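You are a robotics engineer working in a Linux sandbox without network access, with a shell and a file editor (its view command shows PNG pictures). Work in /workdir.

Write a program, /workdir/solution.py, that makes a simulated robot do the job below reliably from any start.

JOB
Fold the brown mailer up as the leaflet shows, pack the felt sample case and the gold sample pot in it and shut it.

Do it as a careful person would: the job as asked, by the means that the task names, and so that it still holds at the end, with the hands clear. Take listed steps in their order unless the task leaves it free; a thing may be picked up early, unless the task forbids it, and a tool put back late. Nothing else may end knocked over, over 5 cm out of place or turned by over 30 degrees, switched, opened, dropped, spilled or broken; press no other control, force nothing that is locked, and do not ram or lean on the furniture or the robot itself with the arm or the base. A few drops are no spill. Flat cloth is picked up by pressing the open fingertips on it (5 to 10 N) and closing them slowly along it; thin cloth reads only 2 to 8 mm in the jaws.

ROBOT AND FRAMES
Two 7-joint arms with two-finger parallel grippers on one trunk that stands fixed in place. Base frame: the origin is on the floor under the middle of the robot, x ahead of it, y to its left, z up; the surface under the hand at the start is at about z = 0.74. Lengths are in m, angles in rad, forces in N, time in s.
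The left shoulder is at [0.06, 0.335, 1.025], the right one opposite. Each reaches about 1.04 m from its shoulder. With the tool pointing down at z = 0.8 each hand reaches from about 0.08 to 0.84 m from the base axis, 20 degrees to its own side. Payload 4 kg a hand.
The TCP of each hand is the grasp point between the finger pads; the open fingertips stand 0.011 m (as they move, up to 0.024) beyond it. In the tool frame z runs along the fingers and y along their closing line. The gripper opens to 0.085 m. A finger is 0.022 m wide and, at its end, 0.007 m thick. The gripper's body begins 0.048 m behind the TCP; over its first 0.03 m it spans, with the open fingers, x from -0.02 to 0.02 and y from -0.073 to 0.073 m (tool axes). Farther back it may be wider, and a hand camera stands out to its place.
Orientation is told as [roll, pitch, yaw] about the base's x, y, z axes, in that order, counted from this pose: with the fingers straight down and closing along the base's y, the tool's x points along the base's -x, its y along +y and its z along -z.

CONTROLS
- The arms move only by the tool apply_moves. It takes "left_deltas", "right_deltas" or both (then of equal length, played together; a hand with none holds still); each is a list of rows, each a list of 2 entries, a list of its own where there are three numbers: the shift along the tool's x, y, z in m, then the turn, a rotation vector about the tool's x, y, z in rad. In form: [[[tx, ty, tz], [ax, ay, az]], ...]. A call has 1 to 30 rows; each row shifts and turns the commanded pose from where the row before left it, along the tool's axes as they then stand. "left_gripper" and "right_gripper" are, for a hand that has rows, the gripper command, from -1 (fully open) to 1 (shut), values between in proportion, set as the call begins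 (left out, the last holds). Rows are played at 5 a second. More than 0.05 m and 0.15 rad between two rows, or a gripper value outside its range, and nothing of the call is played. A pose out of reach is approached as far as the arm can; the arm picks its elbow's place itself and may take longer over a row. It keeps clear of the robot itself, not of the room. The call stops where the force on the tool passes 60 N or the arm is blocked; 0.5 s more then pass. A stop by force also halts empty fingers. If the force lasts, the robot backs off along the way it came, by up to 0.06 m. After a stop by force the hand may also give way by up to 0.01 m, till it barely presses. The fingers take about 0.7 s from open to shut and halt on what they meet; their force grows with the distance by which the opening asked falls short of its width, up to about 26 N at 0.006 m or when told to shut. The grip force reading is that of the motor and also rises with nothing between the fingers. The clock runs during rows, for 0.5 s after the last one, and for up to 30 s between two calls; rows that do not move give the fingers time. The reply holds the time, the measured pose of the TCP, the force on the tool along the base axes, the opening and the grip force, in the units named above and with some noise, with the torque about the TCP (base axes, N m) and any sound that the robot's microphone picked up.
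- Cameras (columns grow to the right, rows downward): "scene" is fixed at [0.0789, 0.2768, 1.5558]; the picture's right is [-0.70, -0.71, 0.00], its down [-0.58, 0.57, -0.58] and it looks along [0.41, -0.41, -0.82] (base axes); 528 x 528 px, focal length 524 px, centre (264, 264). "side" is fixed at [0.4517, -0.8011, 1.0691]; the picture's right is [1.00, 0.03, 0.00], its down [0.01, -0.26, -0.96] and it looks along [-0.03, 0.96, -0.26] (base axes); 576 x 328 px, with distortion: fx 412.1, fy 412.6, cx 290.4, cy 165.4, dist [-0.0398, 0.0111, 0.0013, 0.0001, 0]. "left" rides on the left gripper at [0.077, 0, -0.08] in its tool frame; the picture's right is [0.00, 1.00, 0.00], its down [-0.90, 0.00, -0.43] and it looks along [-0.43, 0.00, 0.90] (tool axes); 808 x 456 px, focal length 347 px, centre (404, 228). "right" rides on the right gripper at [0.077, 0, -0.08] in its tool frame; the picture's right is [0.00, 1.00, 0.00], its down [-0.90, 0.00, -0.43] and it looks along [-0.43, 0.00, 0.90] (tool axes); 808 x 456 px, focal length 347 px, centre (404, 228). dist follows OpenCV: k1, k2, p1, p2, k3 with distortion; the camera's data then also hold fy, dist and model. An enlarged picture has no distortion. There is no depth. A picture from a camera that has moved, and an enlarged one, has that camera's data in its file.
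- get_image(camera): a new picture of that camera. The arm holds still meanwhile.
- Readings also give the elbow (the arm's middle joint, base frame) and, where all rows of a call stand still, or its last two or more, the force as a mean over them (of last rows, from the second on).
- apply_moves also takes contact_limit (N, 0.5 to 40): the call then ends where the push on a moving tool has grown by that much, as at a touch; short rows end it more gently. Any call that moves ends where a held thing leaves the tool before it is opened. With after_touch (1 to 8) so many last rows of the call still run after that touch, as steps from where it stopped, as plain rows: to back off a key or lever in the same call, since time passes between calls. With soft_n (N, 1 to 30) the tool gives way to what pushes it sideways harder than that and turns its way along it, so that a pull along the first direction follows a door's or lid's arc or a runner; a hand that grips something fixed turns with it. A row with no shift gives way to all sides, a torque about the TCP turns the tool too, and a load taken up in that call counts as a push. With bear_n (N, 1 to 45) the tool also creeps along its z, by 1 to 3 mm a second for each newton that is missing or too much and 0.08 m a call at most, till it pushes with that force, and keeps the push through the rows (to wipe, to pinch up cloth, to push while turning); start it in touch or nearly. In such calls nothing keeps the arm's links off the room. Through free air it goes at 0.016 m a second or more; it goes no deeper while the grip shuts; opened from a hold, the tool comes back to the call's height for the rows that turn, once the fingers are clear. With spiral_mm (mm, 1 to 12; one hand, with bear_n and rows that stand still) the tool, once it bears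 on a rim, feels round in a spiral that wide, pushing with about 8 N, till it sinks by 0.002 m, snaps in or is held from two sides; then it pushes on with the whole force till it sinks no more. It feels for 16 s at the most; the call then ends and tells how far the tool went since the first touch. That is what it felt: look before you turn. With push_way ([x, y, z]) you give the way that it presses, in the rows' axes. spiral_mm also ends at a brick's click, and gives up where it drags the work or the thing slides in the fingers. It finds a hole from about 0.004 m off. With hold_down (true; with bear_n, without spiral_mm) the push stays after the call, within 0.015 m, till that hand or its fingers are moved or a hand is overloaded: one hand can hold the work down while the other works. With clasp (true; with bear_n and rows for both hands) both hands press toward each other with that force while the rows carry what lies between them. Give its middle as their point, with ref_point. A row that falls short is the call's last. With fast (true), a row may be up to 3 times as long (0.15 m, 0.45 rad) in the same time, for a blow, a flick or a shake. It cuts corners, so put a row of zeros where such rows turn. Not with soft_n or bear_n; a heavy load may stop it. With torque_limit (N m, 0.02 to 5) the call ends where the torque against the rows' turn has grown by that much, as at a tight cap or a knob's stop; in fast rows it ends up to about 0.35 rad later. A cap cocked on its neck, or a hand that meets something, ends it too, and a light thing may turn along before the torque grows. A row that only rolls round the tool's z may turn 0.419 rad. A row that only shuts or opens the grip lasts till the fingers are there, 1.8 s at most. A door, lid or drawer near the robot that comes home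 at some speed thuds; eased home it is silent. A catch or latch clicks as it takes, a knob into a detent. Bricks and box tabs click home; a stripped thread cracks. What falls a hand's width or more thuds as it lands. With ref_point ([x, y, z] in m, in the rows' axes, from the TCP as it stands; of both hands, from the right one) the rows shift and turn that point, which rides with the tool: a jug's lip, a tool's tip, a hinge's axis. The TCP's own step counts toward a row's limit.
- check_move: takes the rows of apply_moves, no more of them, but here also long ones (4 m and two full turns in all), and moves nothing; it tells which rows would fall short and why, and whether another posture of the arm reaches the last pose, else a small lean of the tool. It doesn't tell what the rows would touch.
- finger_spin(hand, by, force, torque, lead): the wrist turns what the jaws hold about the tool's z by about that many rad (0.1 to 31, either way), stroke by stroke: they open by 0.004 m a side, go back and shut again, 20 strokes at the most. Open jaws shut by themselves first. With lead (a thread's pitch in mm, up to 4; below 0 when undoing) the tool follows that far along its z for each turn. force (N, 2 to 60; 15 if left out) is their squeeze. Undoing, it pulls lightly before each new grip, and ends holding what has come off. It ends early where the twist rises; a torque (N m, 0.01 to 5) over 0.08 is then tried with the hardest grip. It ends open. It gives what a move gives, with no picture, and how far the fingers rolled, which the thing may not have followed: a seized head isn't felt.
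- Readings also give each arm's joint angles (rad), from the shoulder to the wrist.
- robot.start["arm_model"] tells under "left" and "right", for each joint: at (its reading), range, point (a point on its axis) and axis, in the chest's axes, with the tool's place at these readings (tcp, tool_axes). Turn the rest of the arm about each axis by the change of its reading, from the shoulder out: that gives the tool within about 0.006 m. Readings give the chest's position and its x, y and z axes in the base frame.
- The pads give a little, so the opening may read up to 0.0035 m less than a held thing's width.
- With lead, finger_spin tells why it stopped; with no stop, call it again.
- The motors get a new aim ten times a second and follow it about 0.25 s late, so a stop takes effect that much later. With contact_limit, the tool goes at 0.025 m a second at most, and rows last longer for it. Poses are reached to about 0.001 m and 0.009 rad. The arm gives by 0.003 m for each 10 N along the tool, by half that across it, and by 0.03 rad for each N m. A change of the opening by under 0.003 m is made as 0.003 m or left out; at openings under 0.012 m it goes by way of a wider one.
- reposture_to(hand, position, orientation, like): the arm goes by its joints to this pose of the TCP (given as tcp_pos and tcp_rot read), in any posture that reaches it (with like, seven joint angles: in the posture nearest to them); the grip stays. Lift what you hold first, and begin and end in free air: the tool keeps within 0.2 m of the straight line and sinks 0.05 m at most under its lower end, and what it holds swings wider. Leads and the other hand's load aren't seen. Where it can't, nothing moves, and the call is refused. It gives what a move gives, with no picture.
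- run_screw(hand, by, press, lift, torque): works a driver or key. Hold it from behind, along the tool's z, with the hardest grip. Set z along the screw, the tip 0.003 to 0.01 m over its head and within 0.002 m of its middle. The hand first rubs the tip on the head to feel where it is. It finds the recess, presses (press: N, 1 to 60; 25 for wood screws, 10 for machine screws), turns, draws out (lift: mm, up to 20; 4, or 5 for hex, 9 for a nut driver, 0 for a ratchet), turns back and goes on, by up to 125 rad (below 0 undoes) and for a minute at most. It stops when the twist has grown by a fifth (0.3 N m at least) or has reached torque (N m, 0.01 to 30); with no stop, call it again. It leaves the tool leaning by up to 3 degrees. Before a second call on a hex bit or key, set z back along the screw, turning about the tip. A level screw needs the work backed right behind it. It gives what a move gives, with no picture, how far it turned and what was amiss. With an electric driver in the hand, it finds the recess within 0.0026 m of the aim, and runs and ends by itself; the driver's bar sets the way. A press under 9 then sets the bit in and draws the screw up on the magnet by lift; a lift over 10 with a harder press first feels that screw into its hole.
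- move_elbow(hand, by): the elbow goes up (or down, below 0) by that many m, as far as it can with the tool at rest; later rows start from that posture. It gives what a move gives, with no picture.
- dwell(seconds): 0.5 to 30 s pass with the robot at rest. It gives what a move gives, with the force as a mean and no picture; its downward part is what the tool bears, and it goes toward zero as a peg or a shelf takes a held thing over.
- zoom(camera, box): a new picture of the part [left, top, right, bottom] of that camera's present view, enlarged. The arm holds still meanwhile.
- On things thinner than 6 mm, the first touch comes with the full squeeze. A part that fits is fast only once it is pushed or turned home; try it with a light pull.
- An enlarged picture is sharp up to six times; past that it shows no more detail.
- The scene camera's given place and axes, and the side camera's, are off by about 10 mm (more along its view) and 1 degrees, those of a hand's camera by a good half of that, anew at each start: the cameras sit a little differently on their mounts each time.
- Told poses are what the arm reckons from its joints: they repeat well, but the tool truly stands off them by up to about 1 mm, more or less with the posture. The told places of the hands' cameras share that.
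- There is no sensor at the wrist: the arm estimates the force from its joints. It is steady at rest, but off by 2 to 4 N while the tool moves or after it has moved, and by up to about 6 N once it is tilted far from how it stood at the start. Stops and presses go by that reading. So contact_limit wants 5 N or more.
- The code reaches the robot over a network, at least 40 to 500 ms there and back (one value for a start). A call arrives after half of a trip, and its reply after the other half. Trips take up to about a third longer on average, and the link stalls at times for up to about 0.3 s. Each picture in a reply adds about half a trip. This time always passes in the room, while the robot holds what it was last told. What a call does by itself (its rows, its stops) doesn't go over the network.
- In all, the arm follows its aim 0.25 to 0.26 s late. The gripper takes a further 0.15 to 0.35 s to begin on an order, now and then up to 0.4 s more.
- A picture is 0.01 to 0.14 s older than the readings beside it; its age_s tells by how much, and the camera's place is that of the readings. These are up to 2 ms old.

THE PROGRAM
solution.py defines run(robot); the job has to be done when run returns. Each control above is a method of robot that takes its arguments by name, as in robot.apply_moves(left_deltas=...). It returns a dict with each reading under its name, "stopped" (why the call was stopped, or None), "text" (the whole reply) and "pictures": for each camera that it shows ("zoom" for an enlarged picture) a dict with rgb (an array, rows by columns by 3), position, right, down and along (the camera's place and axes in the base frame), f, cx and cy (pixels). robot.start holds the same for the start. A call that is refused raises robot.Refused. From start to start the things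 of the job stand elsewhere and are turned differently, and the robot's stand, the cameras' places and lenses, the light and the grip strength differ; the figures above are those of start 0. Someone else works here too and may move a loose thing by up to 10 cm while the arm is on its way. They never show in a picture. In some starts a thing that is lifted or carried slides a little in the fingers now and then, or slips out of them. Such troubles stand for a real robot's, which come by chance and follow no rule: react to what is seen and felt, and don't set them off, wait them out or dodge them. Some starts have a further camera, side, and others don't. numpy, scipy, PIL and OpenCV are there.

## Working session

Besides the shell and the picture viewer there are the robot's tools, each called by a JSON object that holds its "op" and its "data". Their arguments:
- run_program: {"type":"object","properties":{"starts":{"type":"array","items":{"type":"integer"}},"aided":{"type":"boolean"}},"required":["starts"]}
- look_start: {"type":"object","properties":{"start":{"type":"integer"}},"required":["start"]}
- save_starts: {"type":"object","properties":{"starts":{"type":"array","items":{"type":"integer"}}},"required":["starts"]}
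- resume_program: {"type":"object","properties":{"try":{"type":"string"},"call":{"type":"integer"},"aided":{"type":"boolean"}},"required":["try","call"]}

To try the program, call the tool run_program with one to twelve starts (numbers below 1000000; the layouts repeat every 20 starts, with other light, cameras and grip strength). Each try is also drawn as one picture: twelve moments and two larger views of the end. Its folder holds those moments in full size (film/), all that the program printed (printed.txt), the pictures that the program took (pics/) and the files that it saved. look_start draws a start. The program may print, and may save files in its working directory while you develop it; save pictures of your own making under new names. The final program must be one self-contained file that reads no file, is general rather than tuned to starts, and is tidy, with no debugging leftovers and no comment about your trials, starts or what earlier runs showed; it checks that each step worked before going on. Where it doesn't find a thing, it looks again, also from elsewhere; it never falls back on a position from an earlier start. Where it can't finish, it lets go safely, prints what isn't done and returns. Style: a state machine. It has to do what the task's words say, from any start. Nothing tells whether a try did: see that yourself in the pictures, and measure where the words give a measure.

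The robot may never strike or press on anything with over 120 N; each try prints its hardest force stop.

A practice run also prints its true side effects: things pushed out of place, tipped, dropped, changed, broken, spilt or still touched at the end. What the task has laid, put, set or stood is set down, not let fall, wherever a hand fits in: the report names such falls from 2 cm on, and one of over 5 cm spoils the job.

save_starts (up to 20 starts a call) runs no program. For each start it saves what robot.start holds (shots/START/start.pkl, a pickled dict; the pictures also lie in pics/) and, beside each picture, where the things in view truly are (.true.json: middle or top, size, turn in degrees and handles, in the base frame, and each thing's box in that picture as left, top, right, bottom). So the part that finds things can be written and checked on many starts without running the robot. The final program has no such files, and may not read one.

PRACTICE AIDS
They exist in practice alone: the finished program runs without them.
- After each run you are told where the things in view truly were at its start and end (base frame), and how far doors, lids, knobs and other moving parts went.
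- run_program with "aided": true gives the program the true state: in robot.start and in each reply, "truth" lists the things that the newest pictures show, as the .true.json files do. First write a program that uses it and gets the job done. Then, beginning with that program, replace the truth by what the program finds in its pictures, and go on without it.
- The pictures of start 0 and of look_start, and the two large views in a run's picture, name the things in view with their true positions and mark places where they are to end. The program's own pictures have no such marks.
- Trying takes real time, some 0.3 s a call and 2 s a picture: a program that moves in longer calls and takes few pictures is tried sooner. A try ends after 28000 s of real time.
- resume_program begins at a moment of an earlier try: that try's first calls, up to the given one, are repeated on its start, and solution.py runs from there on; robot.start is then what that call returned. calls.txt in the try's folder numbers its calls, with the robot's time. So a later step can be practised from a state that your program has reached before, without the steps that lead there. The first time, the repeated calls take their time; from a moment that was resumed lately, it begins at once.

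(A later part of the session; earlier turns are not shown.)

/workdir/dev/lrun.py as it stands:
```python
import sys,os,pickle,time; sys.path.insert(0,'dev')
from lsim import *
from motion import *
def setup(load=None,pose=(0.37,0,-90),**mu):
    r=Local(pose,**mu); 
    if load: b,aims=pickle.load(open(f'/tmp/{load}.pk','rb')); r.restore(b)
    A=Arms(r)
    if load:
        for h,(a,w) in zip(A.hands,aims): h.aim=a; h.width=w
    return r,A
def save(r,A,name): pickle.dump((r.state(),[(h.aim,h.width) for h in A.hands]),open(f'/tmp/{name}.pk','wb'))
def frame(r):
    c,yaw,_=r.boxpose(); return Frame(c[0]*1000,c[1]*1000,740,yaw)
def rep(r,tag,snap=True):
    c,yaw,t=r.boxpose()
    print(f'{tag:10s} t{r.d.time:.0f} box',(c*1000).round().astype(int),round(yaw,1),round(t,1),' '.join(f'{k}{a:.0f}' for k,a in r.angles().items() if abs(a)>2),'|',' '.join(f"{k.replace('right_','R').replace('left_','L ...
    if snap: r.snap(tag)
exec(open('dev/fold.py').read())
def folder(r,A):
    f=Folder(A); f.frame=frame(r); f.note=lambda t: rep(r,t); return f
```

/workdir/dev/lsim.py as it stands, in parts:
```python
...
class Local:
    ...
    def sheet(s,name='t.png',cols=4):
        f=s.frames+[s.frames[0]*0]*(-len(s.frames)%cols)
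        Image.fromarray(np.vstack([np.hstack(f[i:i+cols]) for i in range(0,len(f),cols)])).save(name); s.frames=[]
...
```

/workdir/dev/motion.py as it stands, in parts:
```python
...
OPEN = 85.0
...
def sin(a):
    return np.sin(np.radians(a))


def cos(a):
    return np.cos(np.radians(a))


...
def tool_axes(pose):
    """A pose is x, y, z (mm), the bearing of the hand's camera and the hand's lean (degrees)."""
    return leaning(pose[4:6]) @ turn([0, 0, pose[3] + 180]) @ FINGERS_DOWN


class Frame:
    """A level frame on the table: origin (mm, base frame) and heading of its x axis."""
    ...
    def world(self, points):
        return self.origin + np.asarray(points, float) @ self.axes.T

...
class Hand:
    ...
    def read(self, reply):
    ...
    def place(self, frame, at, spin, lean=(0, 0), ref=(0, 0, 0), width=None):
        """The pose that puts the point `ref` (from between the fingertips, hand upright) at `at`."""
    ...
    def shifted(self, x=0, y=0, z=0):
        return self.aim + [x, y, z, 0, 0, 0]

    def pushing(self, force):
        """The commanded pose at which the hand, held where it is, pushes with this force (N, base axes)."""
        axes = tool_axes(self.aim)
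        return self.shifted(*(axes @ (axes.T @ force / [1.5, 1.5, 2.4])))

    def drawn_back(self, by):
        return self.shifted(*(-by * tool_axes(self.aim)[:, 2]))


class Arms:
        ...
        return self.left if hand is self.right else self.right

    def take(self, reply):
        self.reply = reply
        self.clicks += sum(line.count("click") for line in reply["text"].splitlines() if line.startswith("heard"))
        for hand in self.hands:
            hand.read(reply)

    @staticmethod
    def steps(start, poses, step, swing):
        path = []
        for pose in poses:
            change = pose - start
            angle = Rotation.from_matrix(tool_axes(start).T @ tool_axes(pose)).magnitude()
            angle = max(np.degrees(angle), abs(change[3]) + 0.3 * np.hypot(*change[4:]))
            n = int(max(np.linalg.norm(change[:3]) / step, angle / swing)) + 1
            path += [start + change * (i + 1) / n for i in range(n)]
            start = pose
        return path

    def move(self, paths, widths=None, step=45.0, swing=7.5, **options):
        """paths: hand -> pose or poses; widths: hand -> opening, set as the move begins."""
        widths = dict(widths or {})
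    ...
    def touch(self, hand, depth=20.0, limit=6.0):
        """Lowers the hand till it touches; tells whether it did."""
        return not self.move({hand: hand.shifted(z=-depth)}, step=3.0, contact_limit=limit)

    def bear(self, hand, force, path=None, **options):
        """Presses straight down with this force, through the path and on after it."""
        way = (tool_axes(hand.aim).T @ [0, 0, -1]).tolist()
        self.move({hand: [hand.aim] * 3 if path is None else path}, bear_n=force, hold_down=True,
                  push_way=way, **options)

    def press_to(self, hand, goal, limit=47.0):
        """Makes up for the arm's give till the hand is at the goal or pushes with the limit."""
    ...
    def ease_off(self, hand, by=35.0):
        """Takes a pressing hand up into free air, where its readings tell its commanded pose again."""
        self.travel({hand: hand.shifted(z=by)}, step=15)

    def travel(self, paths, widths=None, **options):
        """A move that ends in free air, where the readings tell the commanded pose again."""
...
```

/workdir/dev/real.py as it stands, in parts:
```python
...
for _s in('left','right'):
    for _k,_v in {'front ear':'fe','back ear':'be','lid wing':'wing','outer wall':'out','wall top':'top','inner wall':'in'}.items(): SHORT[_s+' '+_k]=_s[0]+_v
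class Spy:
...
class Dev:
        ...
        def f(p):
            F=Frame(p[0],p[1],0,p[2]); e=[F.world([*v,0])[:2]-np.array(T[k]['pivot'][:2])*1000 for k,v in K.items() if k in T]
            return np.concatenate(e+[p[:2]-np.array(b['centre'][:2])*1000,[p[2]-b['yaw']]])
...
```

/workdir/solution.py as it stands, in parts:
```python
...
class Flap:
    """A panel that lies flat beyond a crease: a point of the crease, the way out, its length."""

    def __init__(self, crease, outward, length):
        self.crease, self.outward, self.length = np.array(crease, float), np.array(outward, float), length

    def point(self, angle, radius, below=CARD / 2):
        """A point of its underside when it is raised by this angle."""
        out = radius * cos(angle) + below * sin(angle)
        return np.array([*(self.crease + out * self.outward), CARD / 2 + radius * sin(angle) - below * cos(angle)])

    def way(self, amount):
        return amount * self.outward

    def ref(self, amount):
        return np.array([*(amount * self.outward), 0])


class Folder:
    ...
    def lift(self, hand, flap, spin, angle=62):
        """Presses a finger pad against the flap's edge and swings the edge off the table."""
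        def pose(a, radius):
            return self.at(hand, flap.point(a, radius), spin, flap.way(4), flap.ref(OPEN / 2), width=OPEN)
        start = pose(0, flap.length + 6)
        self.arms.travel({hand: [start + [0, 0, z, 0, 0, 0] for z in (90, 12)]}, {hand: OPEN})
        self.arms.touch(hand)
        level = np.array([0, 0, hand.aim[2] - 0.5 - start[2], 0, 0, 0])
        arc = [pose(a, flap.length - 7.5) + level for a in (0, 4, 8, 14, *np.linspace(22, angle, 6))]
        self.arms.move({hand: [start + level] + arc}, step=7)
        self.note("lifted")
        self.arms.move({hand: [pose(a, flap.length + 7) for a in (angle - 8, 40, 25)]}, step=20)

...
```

View /workdir/t.png

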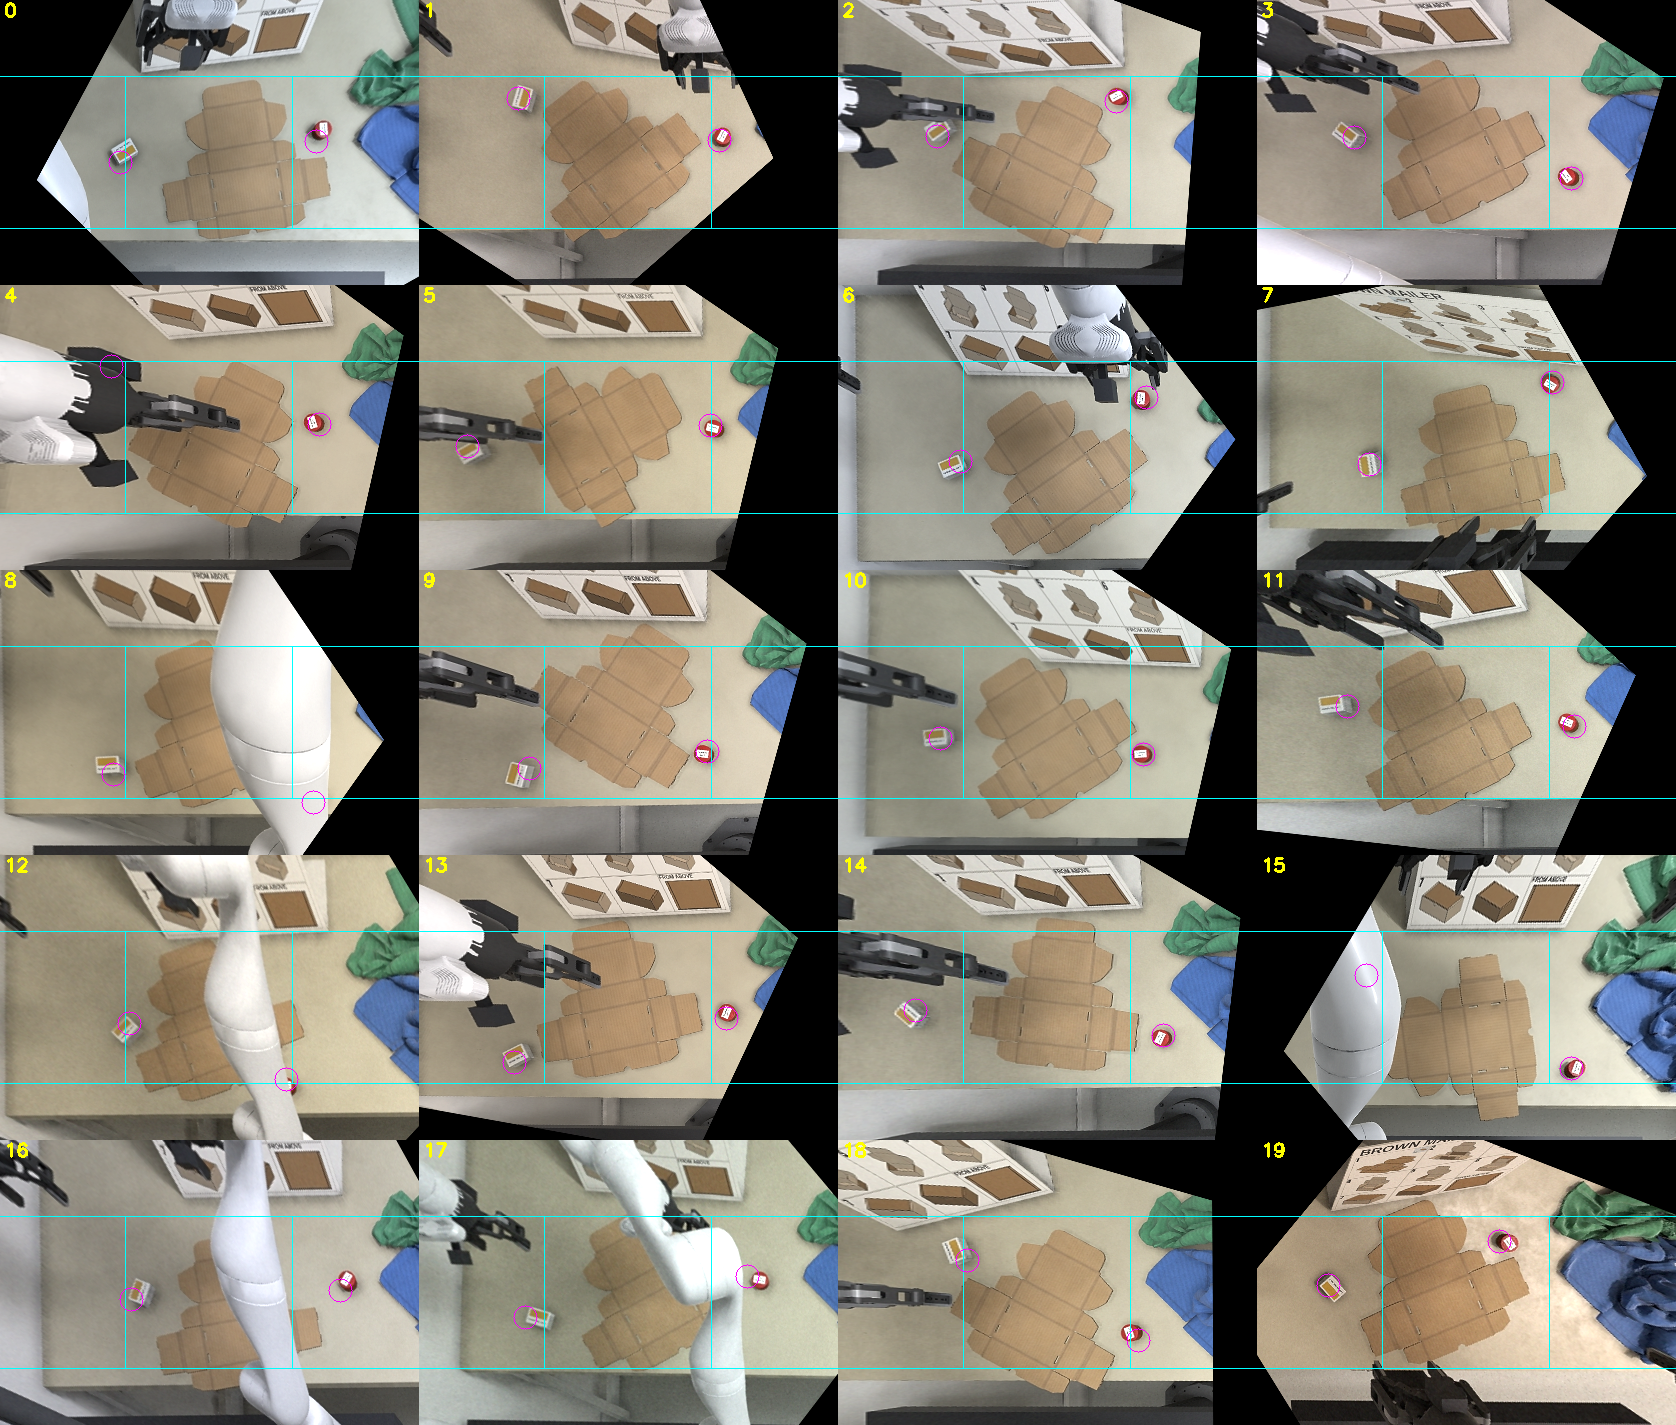

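```bash
cd /workdir; cat > dev/fold.py <<'E'


# ---------------------------------------------------------------- folding
# The mailer's frame: x along the front wall, y toward the lid, z up from the table (mm).

CARD = 2.8
HALF_X, HALF_Y, WALL, LID = 93.2, 56.5, 59.2, 109.3
FRONT, INWARD, BACK, OUTWARD = -90, -180, -270, -360      # where a hand's camera stands


class Flap:
    """A panel that lies flat beyond a crease: a point of the crease, the way out, its length."""

    def __init__(self, crease, outward, length=0.0):
        self.crease, self.outward, self.length = np.array(crease, float), np.array(outward, float), length

    def point(self, angle, radius, below=CARD / 2):
        """A point of its underside when it is raised by this angle."""
        out = radius * cos(angle) + below * sin(angle)
        return np.array([*(self.crease + out * self.outward), CARD / 2 + radius * sin(angle) - below * cos(angle)])


class Folder:
    """The moves that fold the mailer."""

    def __init__(self, arms):
        self.arms = arms
        self.frame = None

    def note(self, tag):
        pass

    def at(self, hand, *where, **more):
        return hand.place(self.frame, *where, **more)

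    def parked(self, hand, spin, lean=(10, 0)):
        return self.at(hand, (225, -10, 150), spin, lean, width=0)

    def hold(self, hand, spot, spin, lean, width, force=32):
        """Presses the blank on the table with the fingertips."""
        self.arms.travel({hand: [self.at(hand, (*spot, z), spin, lean, width=width) for z in (95, 16)]}, {hand: width})
        self.arms.touch(hand, 25)
        self.arms.bear(hand, force)

    def hold_base(self, hand, spot=(28, -10), lean=(12, -3)):
        self.hold(hand, spot, FRONT, lean, 0)

    def slide(self, frames, spots):
        """Both hands press a fingertip on the blank and take it along through these frames."""
        def pose(hand, frame, z):
            level = Frame(*frame.world((*spots[hand], 0)), -90)
            return hand.place(level, (0, 0, z), FRONT, (12, 0), width=0)
        hands = self.arms.hands
        self.arms.travel({h: [pose(h, self.frame, z) for z in (110, 14)] for h in hands}, {h: 0 for h in hands})
        heights = {}
        for hand in hands:
            self.arms.touch(hand)
            heights[hand] = hand.pose[2] - pose(hand, self.frame, 0)[2]
        self.arms.move({h: pose(h, self.frame, heights[h] - 5) for h in hands}, step=5)
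        self.arms.move({h: [pose(h, frame, heights[h] - 5) for frame in frames] for h in hands}, step=14)
        self.note("slid")
        self.arms.travel({h: [h.shifted(z=12), h.shifted(z=110)] for h in hands})

    def lift(self, hand, flap, spin, angle, width=OPEN, lean=4):
        """Presses a finger pad against the flap's edge and swings the edge off the table."""
        def pose(a, radius):
            return self.at(hand, flap.point(a, radius), spin, lean * flap.outward, (*(width / 2 * flap.outward), 0), width=width)
        start = pose(0, flap.length + 6)
        self.arms.travel({hand: [start + [0, 0, z, 0, 0, 0] for z in (95, 12)]}, {hand: width})
        self.arms.touch(hand)
        level = np.array([0, 0, hand.aim[2] - 0.5 - start[2], 0, 0, 0])
        arc = [pose(a, flap.length - 7.5) + level for a in (0, 4, 8, 14, *np.linspace(22, angle, 6))]
        self.arms.move({hand: [start + level] + arc}, step=7)
        self.note("lifted")
        self.arms.move({hand: [pose(a, flap.length + 7) for a in (angle - 8, 45, 30)]}, step=20)

    def crease(self, hand, pose, start):
        """Pushes a wall nearly flat on the base, so that it springs back to upright."""
        self.arms.move({hand: [pose(a) for a in (*range(start, 151, 15), 163)]}, step=12)
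        self.arms.press_to(hand, pose(163))
        self.note("creased")
        self.arms.move({hand: [pose(a) for a in (140, 115, 90, 70)]}, step=20)

    def swing_lid(self, hand, holder):
        self.hold(holder, (5, 80), OUTWARD, (20, 0), OPEN)
        self.lift(hand, Flap((20, HALF_Y + WALL + LID), (0, 1), 52.5), OUTWARD, 66)

        def fork(at):
            return self.at(hand, at, OUTWARD, (0, 12), (0, 30, 0), width=60)

        def grip(back, tip, pull=0):
            root = Flap((20, HALF_Y), (0, 1)).point(back, WALL + LID + pull, 0)
            return self.at(hand, root + [0, 22 * cos(back + tip), 22 * sin(back + tip)], OUTWARD,
                           (0, 90 - back - tip), width=CARD)
        self.arms.move({hand: [fork((20, 287, 45)), fork((20, 280, 6))]}, {hand: 60})
        self.arms.move({hand: [fork((20, 264, 14)), fork((20, 254, 20))]}, step=8)
        self.arms.move({hand: grip(0, 78)}, {hand: 0}, step=5)
        self.note("pinched")
        self.arms.ease_off(holder, 45)
        self.arms.move({holder: self.at(holder, (180, 10, 40), OUTWARD, (25, 0), width=50)}, {holder: 50})
        self.hold(holder, (180, 10), OUTWARD, (25, 0), 50)
        self.arms.move({hand: [grip(b, 78 - 0.8 * b, min(b / 15, 3)) for b in range(10, 131, 10)]}, step=25)
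        self.note("swung")
        self.arms.move({hand: [grip(b, 0.6 * (85 - b), 0) for b in (115, 100, 80, 64)]}, step=25)
        self.arms.move({}, {hand: 40})
        self.arms.move({hand: hand.drawn_back(60)})
        self.note("let go")

    def back_wall(self, hand):
        def pose(at, lean):
            return self.at(hand, at, BACK, (0, lean), (0, -11, 0), width=0)
        flap = Flap((-10, HALF_Y), (0, 1))
        self.arms.move({hand: [pose((60, 200, 260), 10), pose((0, 170, 100), 25), pose((-10, 135, 36), 30)]}, {hand: 0})
        self.note("behind")
        self.crease(hand, lambda a: pose(flap.point(a, 48), np.interp(a, (90, 150), (28, 10))), 60)
        self.arms.travel({hand: [pose((0, 130, 60), 25), pose((215, 125, 120), 10), self.parked(hand, BACK)]})

    def front_wall(self, hand):
        def pose(at):
            return self.at(hand, at, OUTWARD, (10, -6), (0, 6.7, 0), width=0)
        flap = Flap((32, -HALF_Y), (0, -1), 58.6)
        self.lift(hand, flap, OUTWARD, 66, 44, 8)
        self.arms.move({hand: [pose((32, -132, 45)), pose((32, -128, 8))]}, {hand: 0})
        self.note("behind")
        self.arms.move({hand: pose((32, -108, 8))}, step=12)
        self.crease(hand, lambda a: pose(flap.point(a, 48)), 30)
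        self.arms.travel({hand: [pose((32, -100, 95)), self.parked(hand, OUTWARD)]})

    def ears(self, hand):
        def pose(at, lean):
            return self.at(hand, at, np.interp(at[1], (-60, 0), (-125, -100)), lean, width=0)

        def around(way, angle, lean):
            return pose((90 + 38 * cos(angle), way * (HALF_Y - 38 * sin(angle)), 9), lean)
        self.arms.travel({hand: [pose((100, -125, 100), (15, 0)), pose((92, -112, 12), (15, 0))]}, {hand: 0})
        self.arms.move({hand: [around(-1, a, (np.interp(a, (0, 90), (15, 22)), -5)) for a in range(-60, 121, 15)]}, step=15)
        self.note("front ear")
        self.arms.move({hand: [pose((100, -8, 9), (25, -8)), pose((170, 0, 20), (40, 0)), pose((165, 105, 14), (48, 0)),
                               pose((110, 122, 12), (48, 0))]})
        self.arms.move({hand: [around(1, a, (np.interp(a, (45, 105), (48, 42)), np.interp(a, (30, 90), (0, -12))))
                               for a in range(-60, 121, 15)]}, step=15)
        self.note("back ear")
        self.arms.move({hand: [pose((100, 8, 9), (42, -12)), pose((170, 0, 30), (25, -5))]})

    def roll_side(self, hand):
        def pose(x, z, lean, width=0):
            return self.at(hand, (x, -12, z), FRONT, (lean, -12), (-width / 2 - 6.7, 0, 0), width=width)
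        self.lift(hand, Flap((159.1, -12), (1, 0), 57.2), FRONT, 70)
        self.arms.travel({hand: [pose(225, 40, 25), pose(218, 10, 25)]}, {hand: 0})
        self.arms.move({hand: [pose(190, 14, 25), pose(172, 45, 22), pose(145, 72, 18)]}, step=12)
        self.arms.move({}, {hand: 72})
        self.note("spread")
        self.arms.move({hand: [pose(90, 90, 18, 72), pose(64, 84, 20, 72), pose(54, 72, 22, 72)]}, step=12)
        self.note("over")
        for inner, outer in (((60, 70), (108, 48)), ((62, 68), (95, 50)), ((70, 54), (94.6, 42)),
                             ((77, 40), (94.6, 33)), ((81, 20), (94.6, 20))):
            self.astride(hand, inner, outer)
            self.note("roll")

    def astride(self, hand, inner, outer):
        """Puts one fingertip inside the side wall and one outside it, each at its (x, z)."""
        gap = np.subtract(outer, inner)
        width, (x, z) = np.hypot(*gap), np.add(inner, outer) / 2
        lean = np.degrees(np.arctan2(-gap[1], gap[0]))
        y = np.interp(z, (20, 60), (-19, -14))
        self.arms.move({hand: self.at(hand, (x, y, z), FRONT, (lean, -14), width=width)}, {hand: width}, step=8)

    def seat_tabs(self, hand, helper):
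        """One hand keeps the inner wall upright while the other presses the wall's top till the tabs click."""
        def press(x, z):
            return self.at(helper, (-x, 28, z), FRONT, (50, -14), (7, 0, -1), width=0)
        self.arms.ease_off(helper, 45)
        self.arms.travel({helper: [self.at(helper, (30, 0, 65), FRONT, (28, -10), width=0), press(10, 88), press(88, 78), press(88, 69)]})
        self.arms.clicks = 0
        for force in (22, 28, 34):
            self.arms.move({helper: helper.pushing(press(88, 63), [0, 0, -force])}, step=4)
            self.note("press")
            self.arms.move({hand: self.at(hand, (89.8, -19, 20), FRONT, (0, -14), width=9.6)}, {hand: 0})
            self.arms.move({hand: [hand.aim] * 2})
            self.note("shut")
            self.astride(hand, (81.8, 20), (96.2, 20))
            self.note("open")
            if self.arms.clicks:
                break
        self.arms.move({helper: press(88, 72)}, step=6)
        self.arms.travel({helper: [press(60, 90), press(-20, 110), self.at(helper, (120, -15, 130), FRONT, (25, -8), width=0)]})
        self.arms.move({hand: self.at(hand, (89.8, -19, 20), FRONT, (0, -14), width=26)}, {hand: 26})
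        self.arms.travel({hand: [hand.shifted(z=55), self.at(hand, (120, -20, 120), FRONT, (15, -8), width=0)]})
        self.note("free")

    def beside_lid(self, hand, x, y, z, width):
        """A hand that comes from the side, with its front finger's pad edge at (x, y) from the upright lid."""
        return self.at(hand, (x, HALF_Y + y, z), WING_SPIN, (WING_LEAN, 0), (0, -width / 2, 0), width=width)

    def pinch_lid(self, hand):
        self.arms.travel({hand: [self.beside_lid(hand, x, -35, 128, 70) for x in (170, 75)]}, {hand: 70})
        self.arms.move({hand: self.beside_lid(hand, 66, -1.4, 128, CARD)}, {hand: 0}, step=45)

    def fold_wing(self, hand):
        def pose(x, y, width=48):
            return self.beside_lid(hand, x, y, 124, width)
        self.arms.travel({hand: [pose(175, 26), pose(112, 24)]}, {hand: 48})
        self.note("behind")
        self.arms.move({hand: [pose(114, 0), pose(106, -22), pose(86, -36), pose(66, -36), pose(52, -30)]}, step=10)
        self.note("swept")
        self.arms.move({hand: pose(50, -4, 5)}, {hand: 0}, step=45)
        self.arms.move({hand: [hand.aim] * 3})
        self.note("flat")

    def leave_wing(self, hand):
        def pose(x, y, width):
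            return self.beside_lid(hand, x, y, 124, width)
        self.arms.move({hand: [pose(56, -30, 48), pose(80, -36, 48), pose(170, -30, 48)]}, {hand: 48}, step=15)
        self.note("left wing")

    def fold_tuck(self, hand):
        def pose(angle, radius=36):
            return self.beside_lid(hand, 55, 8 * cos(angle) - radius * sin(angle), 170 + radius * cos(angle) + 13 * sin(angle), 0)
        self.arms.travel({hand: [self.beside_lid(hand, x, 30, 205, 0) for x in (170, 55)]}, {hand: 0})
        self.note("behind")
        self.arms.move({hand: [pose(a) for a in range(0, 106, 15)]}, step=12)
        self.note("tuck")
        self.arms.move({hand: [pose(70, 42), pose(30, 45), self.beside_lid(hand, 170, 0, 215, 0)]}, step=25)
        self.note("tuck rest")


WING_SPIN, WING_LEAN = -180, 72
E
python - <<'E'
s=open('/workdir/dev/motion.py').read()
a=s.index("    def pushing("); b=s.index("    def drawn_back")
s=s[:a]+'''    @staticmethod
    def pushing(pose, force):
        """What to command so that a hand held at this pose pushes with this force (N, base axes)."""
        axes = tool_axes(pose)
        return pose + [*(axes @ (axes.T @ force / [1.5, 1.5, 2.4])), 0, 0, 0]

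'''+s[b:]
open('/workdir/dev/motion.py','w').write(s)
E
cat > dev/seq.py <<'E'


def between(a,b,n=8): return [Frame(*(a.origin+(b.origin-a.origin)*t),a.yaw+(b.yaw-a.yaw)*t) for t in np.linspace(0,1,n+1)[1:]]
def phase1(f,A,L,R,locate,xt):
    f.frame=locate(); f.slide(between(f.frame,Frame(xt,10,740,-90)),{L:(-120,10),R:(120,10)}); f.frame=locate()
    A.travel({L:f.at(L,(150,60,130),OUTWARD,(15,0)),R:f.at(R,(150,200,130),OUTWARD,(0,0))})
    f.swing_lid(R,L); f.back_wall(R); f.note('back')
    A.ease_off(L,45); A.travel({L:f.parked(L,OUTWARD)}); A.travel({L:f.parked(L,FRONT),R:f.parked(R,FRONT)})
def phase2(f,A,L,R,locate,xw):
    f.frame=locate(); f.slide(between(f.frame,Frame(xw,10,740,-90),2),{L:(-180,-15),R:(180,-15)}); f.frame=locate()
    A.travel({R:f.parked(R,FRONT)}); A.travel({R:f.parked(R,OUTWARD),L:f.at(L,(50,5,120),FRONT,(14,-13))})
    f.hold_base(L,(50,22),(14,-13)); A.travel({R:f.at(R,(100,-110,110),OUTWARD)}); f.front_wall(R); f.note('front')
    A.travel({R:f.parked(R,-125)}); A.ease_off(L)
def phase3(f,A,L,R,locate,order):
    for h,o in order:
        A.travel({o:f.at(o,(28,-15,95),FRONT,(12,-3),width=0)},{o:0})
        f.frame=locate(); f.hold_base(o); f.ears(h); f.note('ears'); f.roll_side(h); f.seat_tabs(h,o)
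    A.travel({R:f.parked(R,FRONT),L:f.parked(L,FRONT)})
E
echo "exec(open('dev/seq.py').read())" >> dev/lrun.py
cat > dev/l1.py <<'E'
from lrun import *
import sys
r,A=setup(pose=(0.42,0,-100)); L,R=A.hands; f=folder(r,A)
r.views=[(60,25)]; r.kw=dict(scale=800,at=(0,60,110)); loc=lambda:frame(r)
try:
    phase1(f,A,L,R,loc,float(sys.argv[1])); phase2(f,A,L,R,loc,float(sys.argv[2])); save(r,A,'walls')
finally: r.sheet(cols=5)
E
python dev/l1.py 310 450 | cut -c1-250
```

```text
slid       t10 box [320  11 741] -94.3 0.0  | Lpad0:lout=20 Rpad1:rout=22 
lifted     t32 box [319  11 741] -94.3 0.0 tuck62 | Rpad1:rout=3 Lpad0:lout=6 Lpad1:base=8 Lpad0:lid=8 Rpad1:table=9 Rpad1:tuck=7 
pinched    t36 box [319  11 741] -94.3 0.0 tuck78 | Lpad1:base=8 Lpad0:lid=8 Rpad1:tuck=11 Rpad0:tuck=7 
swung      t51 box [318  11 752] -94.8 0.1 back119 lid18 tuck-32 rout-2 lout-10 lin9 | Lpad1:base=6 Lpad0:lid=6 Rpad0:tuck=24 Rpad1:tuck=18 Lpad0:lin=9 Lpad1:lin=9 !Rq7=172 !Rnear=123 
let go     t55 box [319  10 741] -94.4 0.0 back58 lid3 tuck9 | Rpad0:tuck=26 Rpad1:tuck=28 Lpad0:lin=8 Lpad1:lin=8 
behind     t59 box [319  10 741] -94.5 0.0 back57 lid2 tuck9 | Lpad0:lin=8 Lpad1:lin=8 
creased    t66 box [318  10 741] -94.7 0.0 back161 lid8 tuck9 rbe-90 lbe-90 | Lpad0:lin=8 Lpad1:lin=8 Rblock:lid=0 Rpad1:back=15 Rpad0:back=14 
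back       t70 box [318  10 741] -94.7 0.0 back85 lid4 tuck8 rbe-45 lbe-45 | Rpad0:back=9 Rpad1:back=10 Lpad0:lin=8 Lpad1:lin=8 
slid       t90 box [442   9 741] -90.9 0.0 back84 lid3 tuck8 rbe-45 lbe-45 | Lpad0:lin=18 Lpad1:lin=7 Rpad1:rin=18 !Rmin=48 
lifted     t114 box [444   9 741] -90.4 0.0 front61 back85 lid4 tuck8 rbe-45 lbe-45 | Rpad1:rin=10 Lpad0:lin=7 Lpad0:base=33 Rpad0:table=5 Rpad0:front=12 
behind     t116 box [444   9 741] -90.4 0.0 front28 back85 lid4 tuck8 rbe-45 lbe-45 | Lpad0:base=32 Rpad0:front=10 
creased    t124 box [445   9 741] -90.1 0.0 front162 back84 lid4 tuck8 rfe-90 rbe-45 lfe-90 lbe-45 | Lpad0:base=34 Rback1:front=3 Rpad1:front=35 
front      t128 box [445   9 741] -90.1 0.0 front87 back84 lid4 tuck8 rfe-45 rbe-45 lfe-45 lbe-45 | Lpad0:base=32 Rpad1:front=33 Rback1:front=1 
```

```bash
cd /workdir; ls; ls dev; wc -l dev/*.py; cat dev/motion.py
```

```text
dev
m0.png
m1.png
pics
runs
shots
solution.py
start0
t.png
base.py
e1.py
e2.py
e3.py
e4.py
fold.py
geo.py
handpics.py
ik.py
l1.py
l2.py
l3.py
lay.py
lrun.py
lsim.py
motion.py
real.py
rect.py
rect2.py
seat.py
seq.py
t1.py
true_poses.npy
   72 dev/base.py
   30 dev/e1.py
   17 dev/e2.py
   20 dev/e3.py
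   26 dev/e4.py
  227 dev/fold.py
   28 dev/geo.py
   17 dev/handpics.py
   26 dev/ik.py
    7 dev/l1.py
   12 dev/l2.py
   10 dev/l3.py
   21 dev/lay.py
   21 dev/lrun.py
  203 dev/lsim.py
  209 dev/motion.py
   62 dev/real.py
   19 dev/rect.py
   21 dev/rect2.py
   13 dev/seat.py
   18 dev/seq.py
    3 dev/t1.py
 1082 total
import re

import cv2
import numpy as np
from scipy.spatial.transform import Rotation

FINGERS_DOWN = np.diag([-1.0, 1.0, -1.0])
OPEN = 85.0
STIFFNESS = 2.1


class Trouble(Exception):
    """A step did not go as it should."""


def sin(a):
    return np.sin(np.radians(a))


def cos(a):
    return np.cos(np.radians(a))


def turn(vector_deg):
    return Rotation.from_rotvec(np.array(vector_deg, float), degrees=True).as_matrix()


def leaning(lean):
    """The rotation that tips an upright hand's wrist toward +x and +y by these angles."""
    return turn([-lean[1], lean[0], 0])


def tip_length(width):
    """How far the fingertips stand beyond the TCP at this opening."""
    return np.sqrt(57.5 ** 2 - (37 - (85.4 - width) / 2) ** 2) - 33


def tool_axes(pose):
    """A pose is x, y, z (mm), the bearing of the hand's camera and the hand's lean (degrees)."""
    return leaning(pose[4:6]) @ turn([0, 0, pose[3] + 180]) @ FINGERS_DOWN


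class Frame:
    """A level frame on the table: origin (mm, base frame) and heading of its x axis."""

    def __init__(self, x, y, z, yaw):
        self.origin, self.yaw = np.array([x, y, z], float), yaw
        self.axes = turn([0, 0, yaw])

    def world(self, points):
        return self.origin + np.asarray(points, float) @ self.axes.T

    def local(self, points):
        return (np.asarray(points, float) - self.origin) @ self.axes


class Hand:
    """One gripper. Its moves are written for the right hand; the left one mirrors them."""

    def __init__(self, name):
        self.name, self.side = name, 1 if name == "right" else -1
        self.aim = np.array([0, 0, 0, -180.0, 0, 0])
        self.pose, self.force = self.aim.copy(), np.zeros(3)
        self.width = self.opening = OPEN

    def read(self, reply):
        axes = Rotation.from_euler("xyz", reply[self.name + "_tcp_rot"]).as_matrix()
        up = axes[:, 2]
        lean = up[:2] * np.degrees(np.arctan2(np.hypot(*up[:2]), up[2])) / max(np.hypot(*up[:2]), 1e-9)
        level = leaning(lean).T @ axes
        spin = np.degrees(np.arctan2(level[1, 0], level[0, 0])) - 180
        spin += 360 * round((self.aim[3] - spin) / 360)
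        self.pose = np.array([*np.array(reply[self.name + "_tcp_pos"]) * 1000, spin, *lean])
        self.force = np.array(reply[self.name + "_ft_force"])
        self.opening = reply[self.name + "_gripper_width"] * 1000

    def place(self, frame, at, spin, lean=(0, 0), ref=(0, 0, 0), width=None):
        """The pose that puts the point `ref` (from between the fingertips, hand upright) at `at`."""
        flip = np.array([self.side, 1, 1])
        lean = np.array(lean) * flip[:2]
        spin = spin if self.side > 0 else -180 - spin
        reach = np.array(ref) * flip - [0, 0, tip_length(self.width if width is None else width)]
        tcp = frame.world(np.array(at) * flip - leaning(lean) @ reach)
        return np.array([*tcp, spin + frame.yaw, *(frame.axes[:2, :2] @ lean)])

    def shifted(self, x=0, y=0, z=0):
        return self.aim + [x, y, z, 0, 0, 0]

    @staticmethod
    def pushing(pose, force):
        """What to command so that a hand held at this pose pushes with this force (N, base axes)."""
        axes = tool_axes(pose)
        return pose + [*(axes @ (axes.T @ force / [1.5, 1.5, 2.4])), 0, 0, 0]

    def drawn_back(self, by):
        return self.shifted(*(-by * tool_axes(self.aim)[:, 2]))


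class Arms:
    """Plays paths of poses as rows and keeps track of what was commanded."""

    def __init__(self, robot):
        self.robot, self.clicks = robot, 0
        self.left, self.right = Hand("left"), Hand("right")
        self.hands = self.left, self.right
        self.take(robot.start if "left_tcp_pos" in robot.start else robot.dwell(seconds=0.5))
        for hand in self.hands:
            hand.aim, hand.width = hand.pose.copy(), min(hand.opening, OPEN)

    def other(self, hand):
        return self.left if hand is self.right else self.right

    def take(self, reply):
        self.reply = reply
        self.clicks += sum(line.count("click") for line in reply["text"].splitlines() if line.startswith("heard"))
        for hand in self.hands:
            hand.read(reply)

    @staticmethod
    def steps(start, poses, step, swing):
        path = []
        for pose in poses:
            change = pose - start
            angle = Rotation.from_matrix(tool_axes(start).T @ tool_axes(pose)).magnitude()
            angle = max(np.degrees(angle), abs(change[3]) + 0.3 * np.hypot(*change[4:]))
            n = int(max(np.linalg.norm(change[:3]) / step, angle / swing)) + 1
            path += [start + change * (i + 1) / n for i in range(n)]
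            start = pose
        return path

    def move(self, paths, widths=None, step=45.0, swing=7.5, **options):
        """paths: hand -> pose or poses; widths: hand -> opening, set as the move begins."""
        widths = dict(widths or {})
        paths = {**{hand: hand.aim for hand in widths}, **paths}
        paths = {h: self.steps(h.aim, np.reshape(p, (-1, 6)), step, swing) for h, p in paths.items()}
        count = max(len(path) for path in paths.values())
        for hand, width in widths.items():
            count = max(count, 1 + int(abs(width - hand.width) / 25))
        for path in paths.values():
            path += [path[-1]] * (count - len(path))
        first = 0
        while first < count:
            call = dict(options)
            for hand, path in paths.items():
                rows = []
                for pose in path[first:first + 30]:
                    axes = tool_axes(hand.aim)
                    rows.append([(axes.T @ (pose - hand.aim)[:3] / 1000).tolist(),
                                 Rotation.from_matrix(axes.T @ tool_axes(pose)).as_rotvec().tolist()])
                    hand.aim = pose
                call[hand.name + "_deltas"] = rows
                if hand in widths:
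                    hand.width = widths.pop(hand)
                    call[hand.name + "_gripper"] = float(np.clip(1 - 2 * hand.width / OPEN, -1, 1))
            self.take(self.robot.apply_moves(**call))
            stop, text = self.reply["stopped"], self.reply["text"]
            short = [hand for hand in paths if f"{hand.name} hand out of reach" in text]
            for hand in self.hands if stop else short:
                hand.aim = hand.pose.copy()
            if short and max(np.linalg.norm((h.pose - paths[h][first:first + 30][-1])[:3]) for h in short) > 4 and not stop:
                raise Trouble(f"the {short[0].name} hand does not reach")
            if not stop:
                first += 30
            elif "left the tool" in stop:
                done = first + int(re.search(r"stopped in row (\d+)", text).group(1)) - 1
                return self.move({h: path[done:] for h, path in paths.items()}, None, step * 1.05, swing * 1.05, **options)
            elif "contact_limit" in options and "passed its limit" not in stop:
                return False
            else:
                raise Trouble(stop)
        return True

    def touch(self, hand, depth=20.0, limit=6.0):
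        """Lowers the hand till it touches; tells whether it did."""
        return not self.move({hand: hand.shifted(z=-depth)}, step=3.0, contact_limit=limit)

    def bear(self, hand, force, path=None, **options):
        """Presses straight down with this force, through the path and on after it."""
        way = (tool_axes(hand.aim).T @ [0, 0, -1]).tolist()
        self.move({hand: [hand.aim] * 3 if path is None else path}, bear_n=force, hold_down=True,
                  push_way=way, **options)

    def press_to(self, hand, goal, limit=47.0):
        """Makes up for the arm's give till the hand is at the goal or pushes with the limit."""
        for _ in range(5):
            miss = (goal - hand.pose)[:3]
            room = (limit - np.linalg.norm(hand.force)) / STIFFNESS
            size = np.linalg.norm(miss)
            if size < 1.2 or room < 1.5:
                break
            self.move({hand: hand.shifted(*(miss * min(1.4, room / size)))}, step=4)
        return np.linalg.norm((goal - hand.pose)[:3])

    def ease_off(self, hand, by=35.0):
        """Takes a pressing hand up into free air, where its readings tell its commanded pose again."""
        self.travel({hand: hand.shifted(z=by)}, step=15)

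    def travel(self, paths, widths=None, **options):
        """A move that ends in free air, where the readings tell the commanded pose again."""
        goals = {hand: np.reshape(poses, (-1, 6))[-1] for hand, poses in paths.items()}
        self.move(paths, widths, **options)
        for _ in range(2):
            missed = {hand: goal for hand, goal in goals.items() if np.linalg.norm((hand.pose - goal)[:3]) > 1.8}
            if not missed:
                return True
            for hand in missed:
                hand.aim = hand.pose.copy()
            self.move(missed)
        return all(np.linalg.norm((hand.pose - goal)[:3]) < 4 for hand, goal in goals.items())
```

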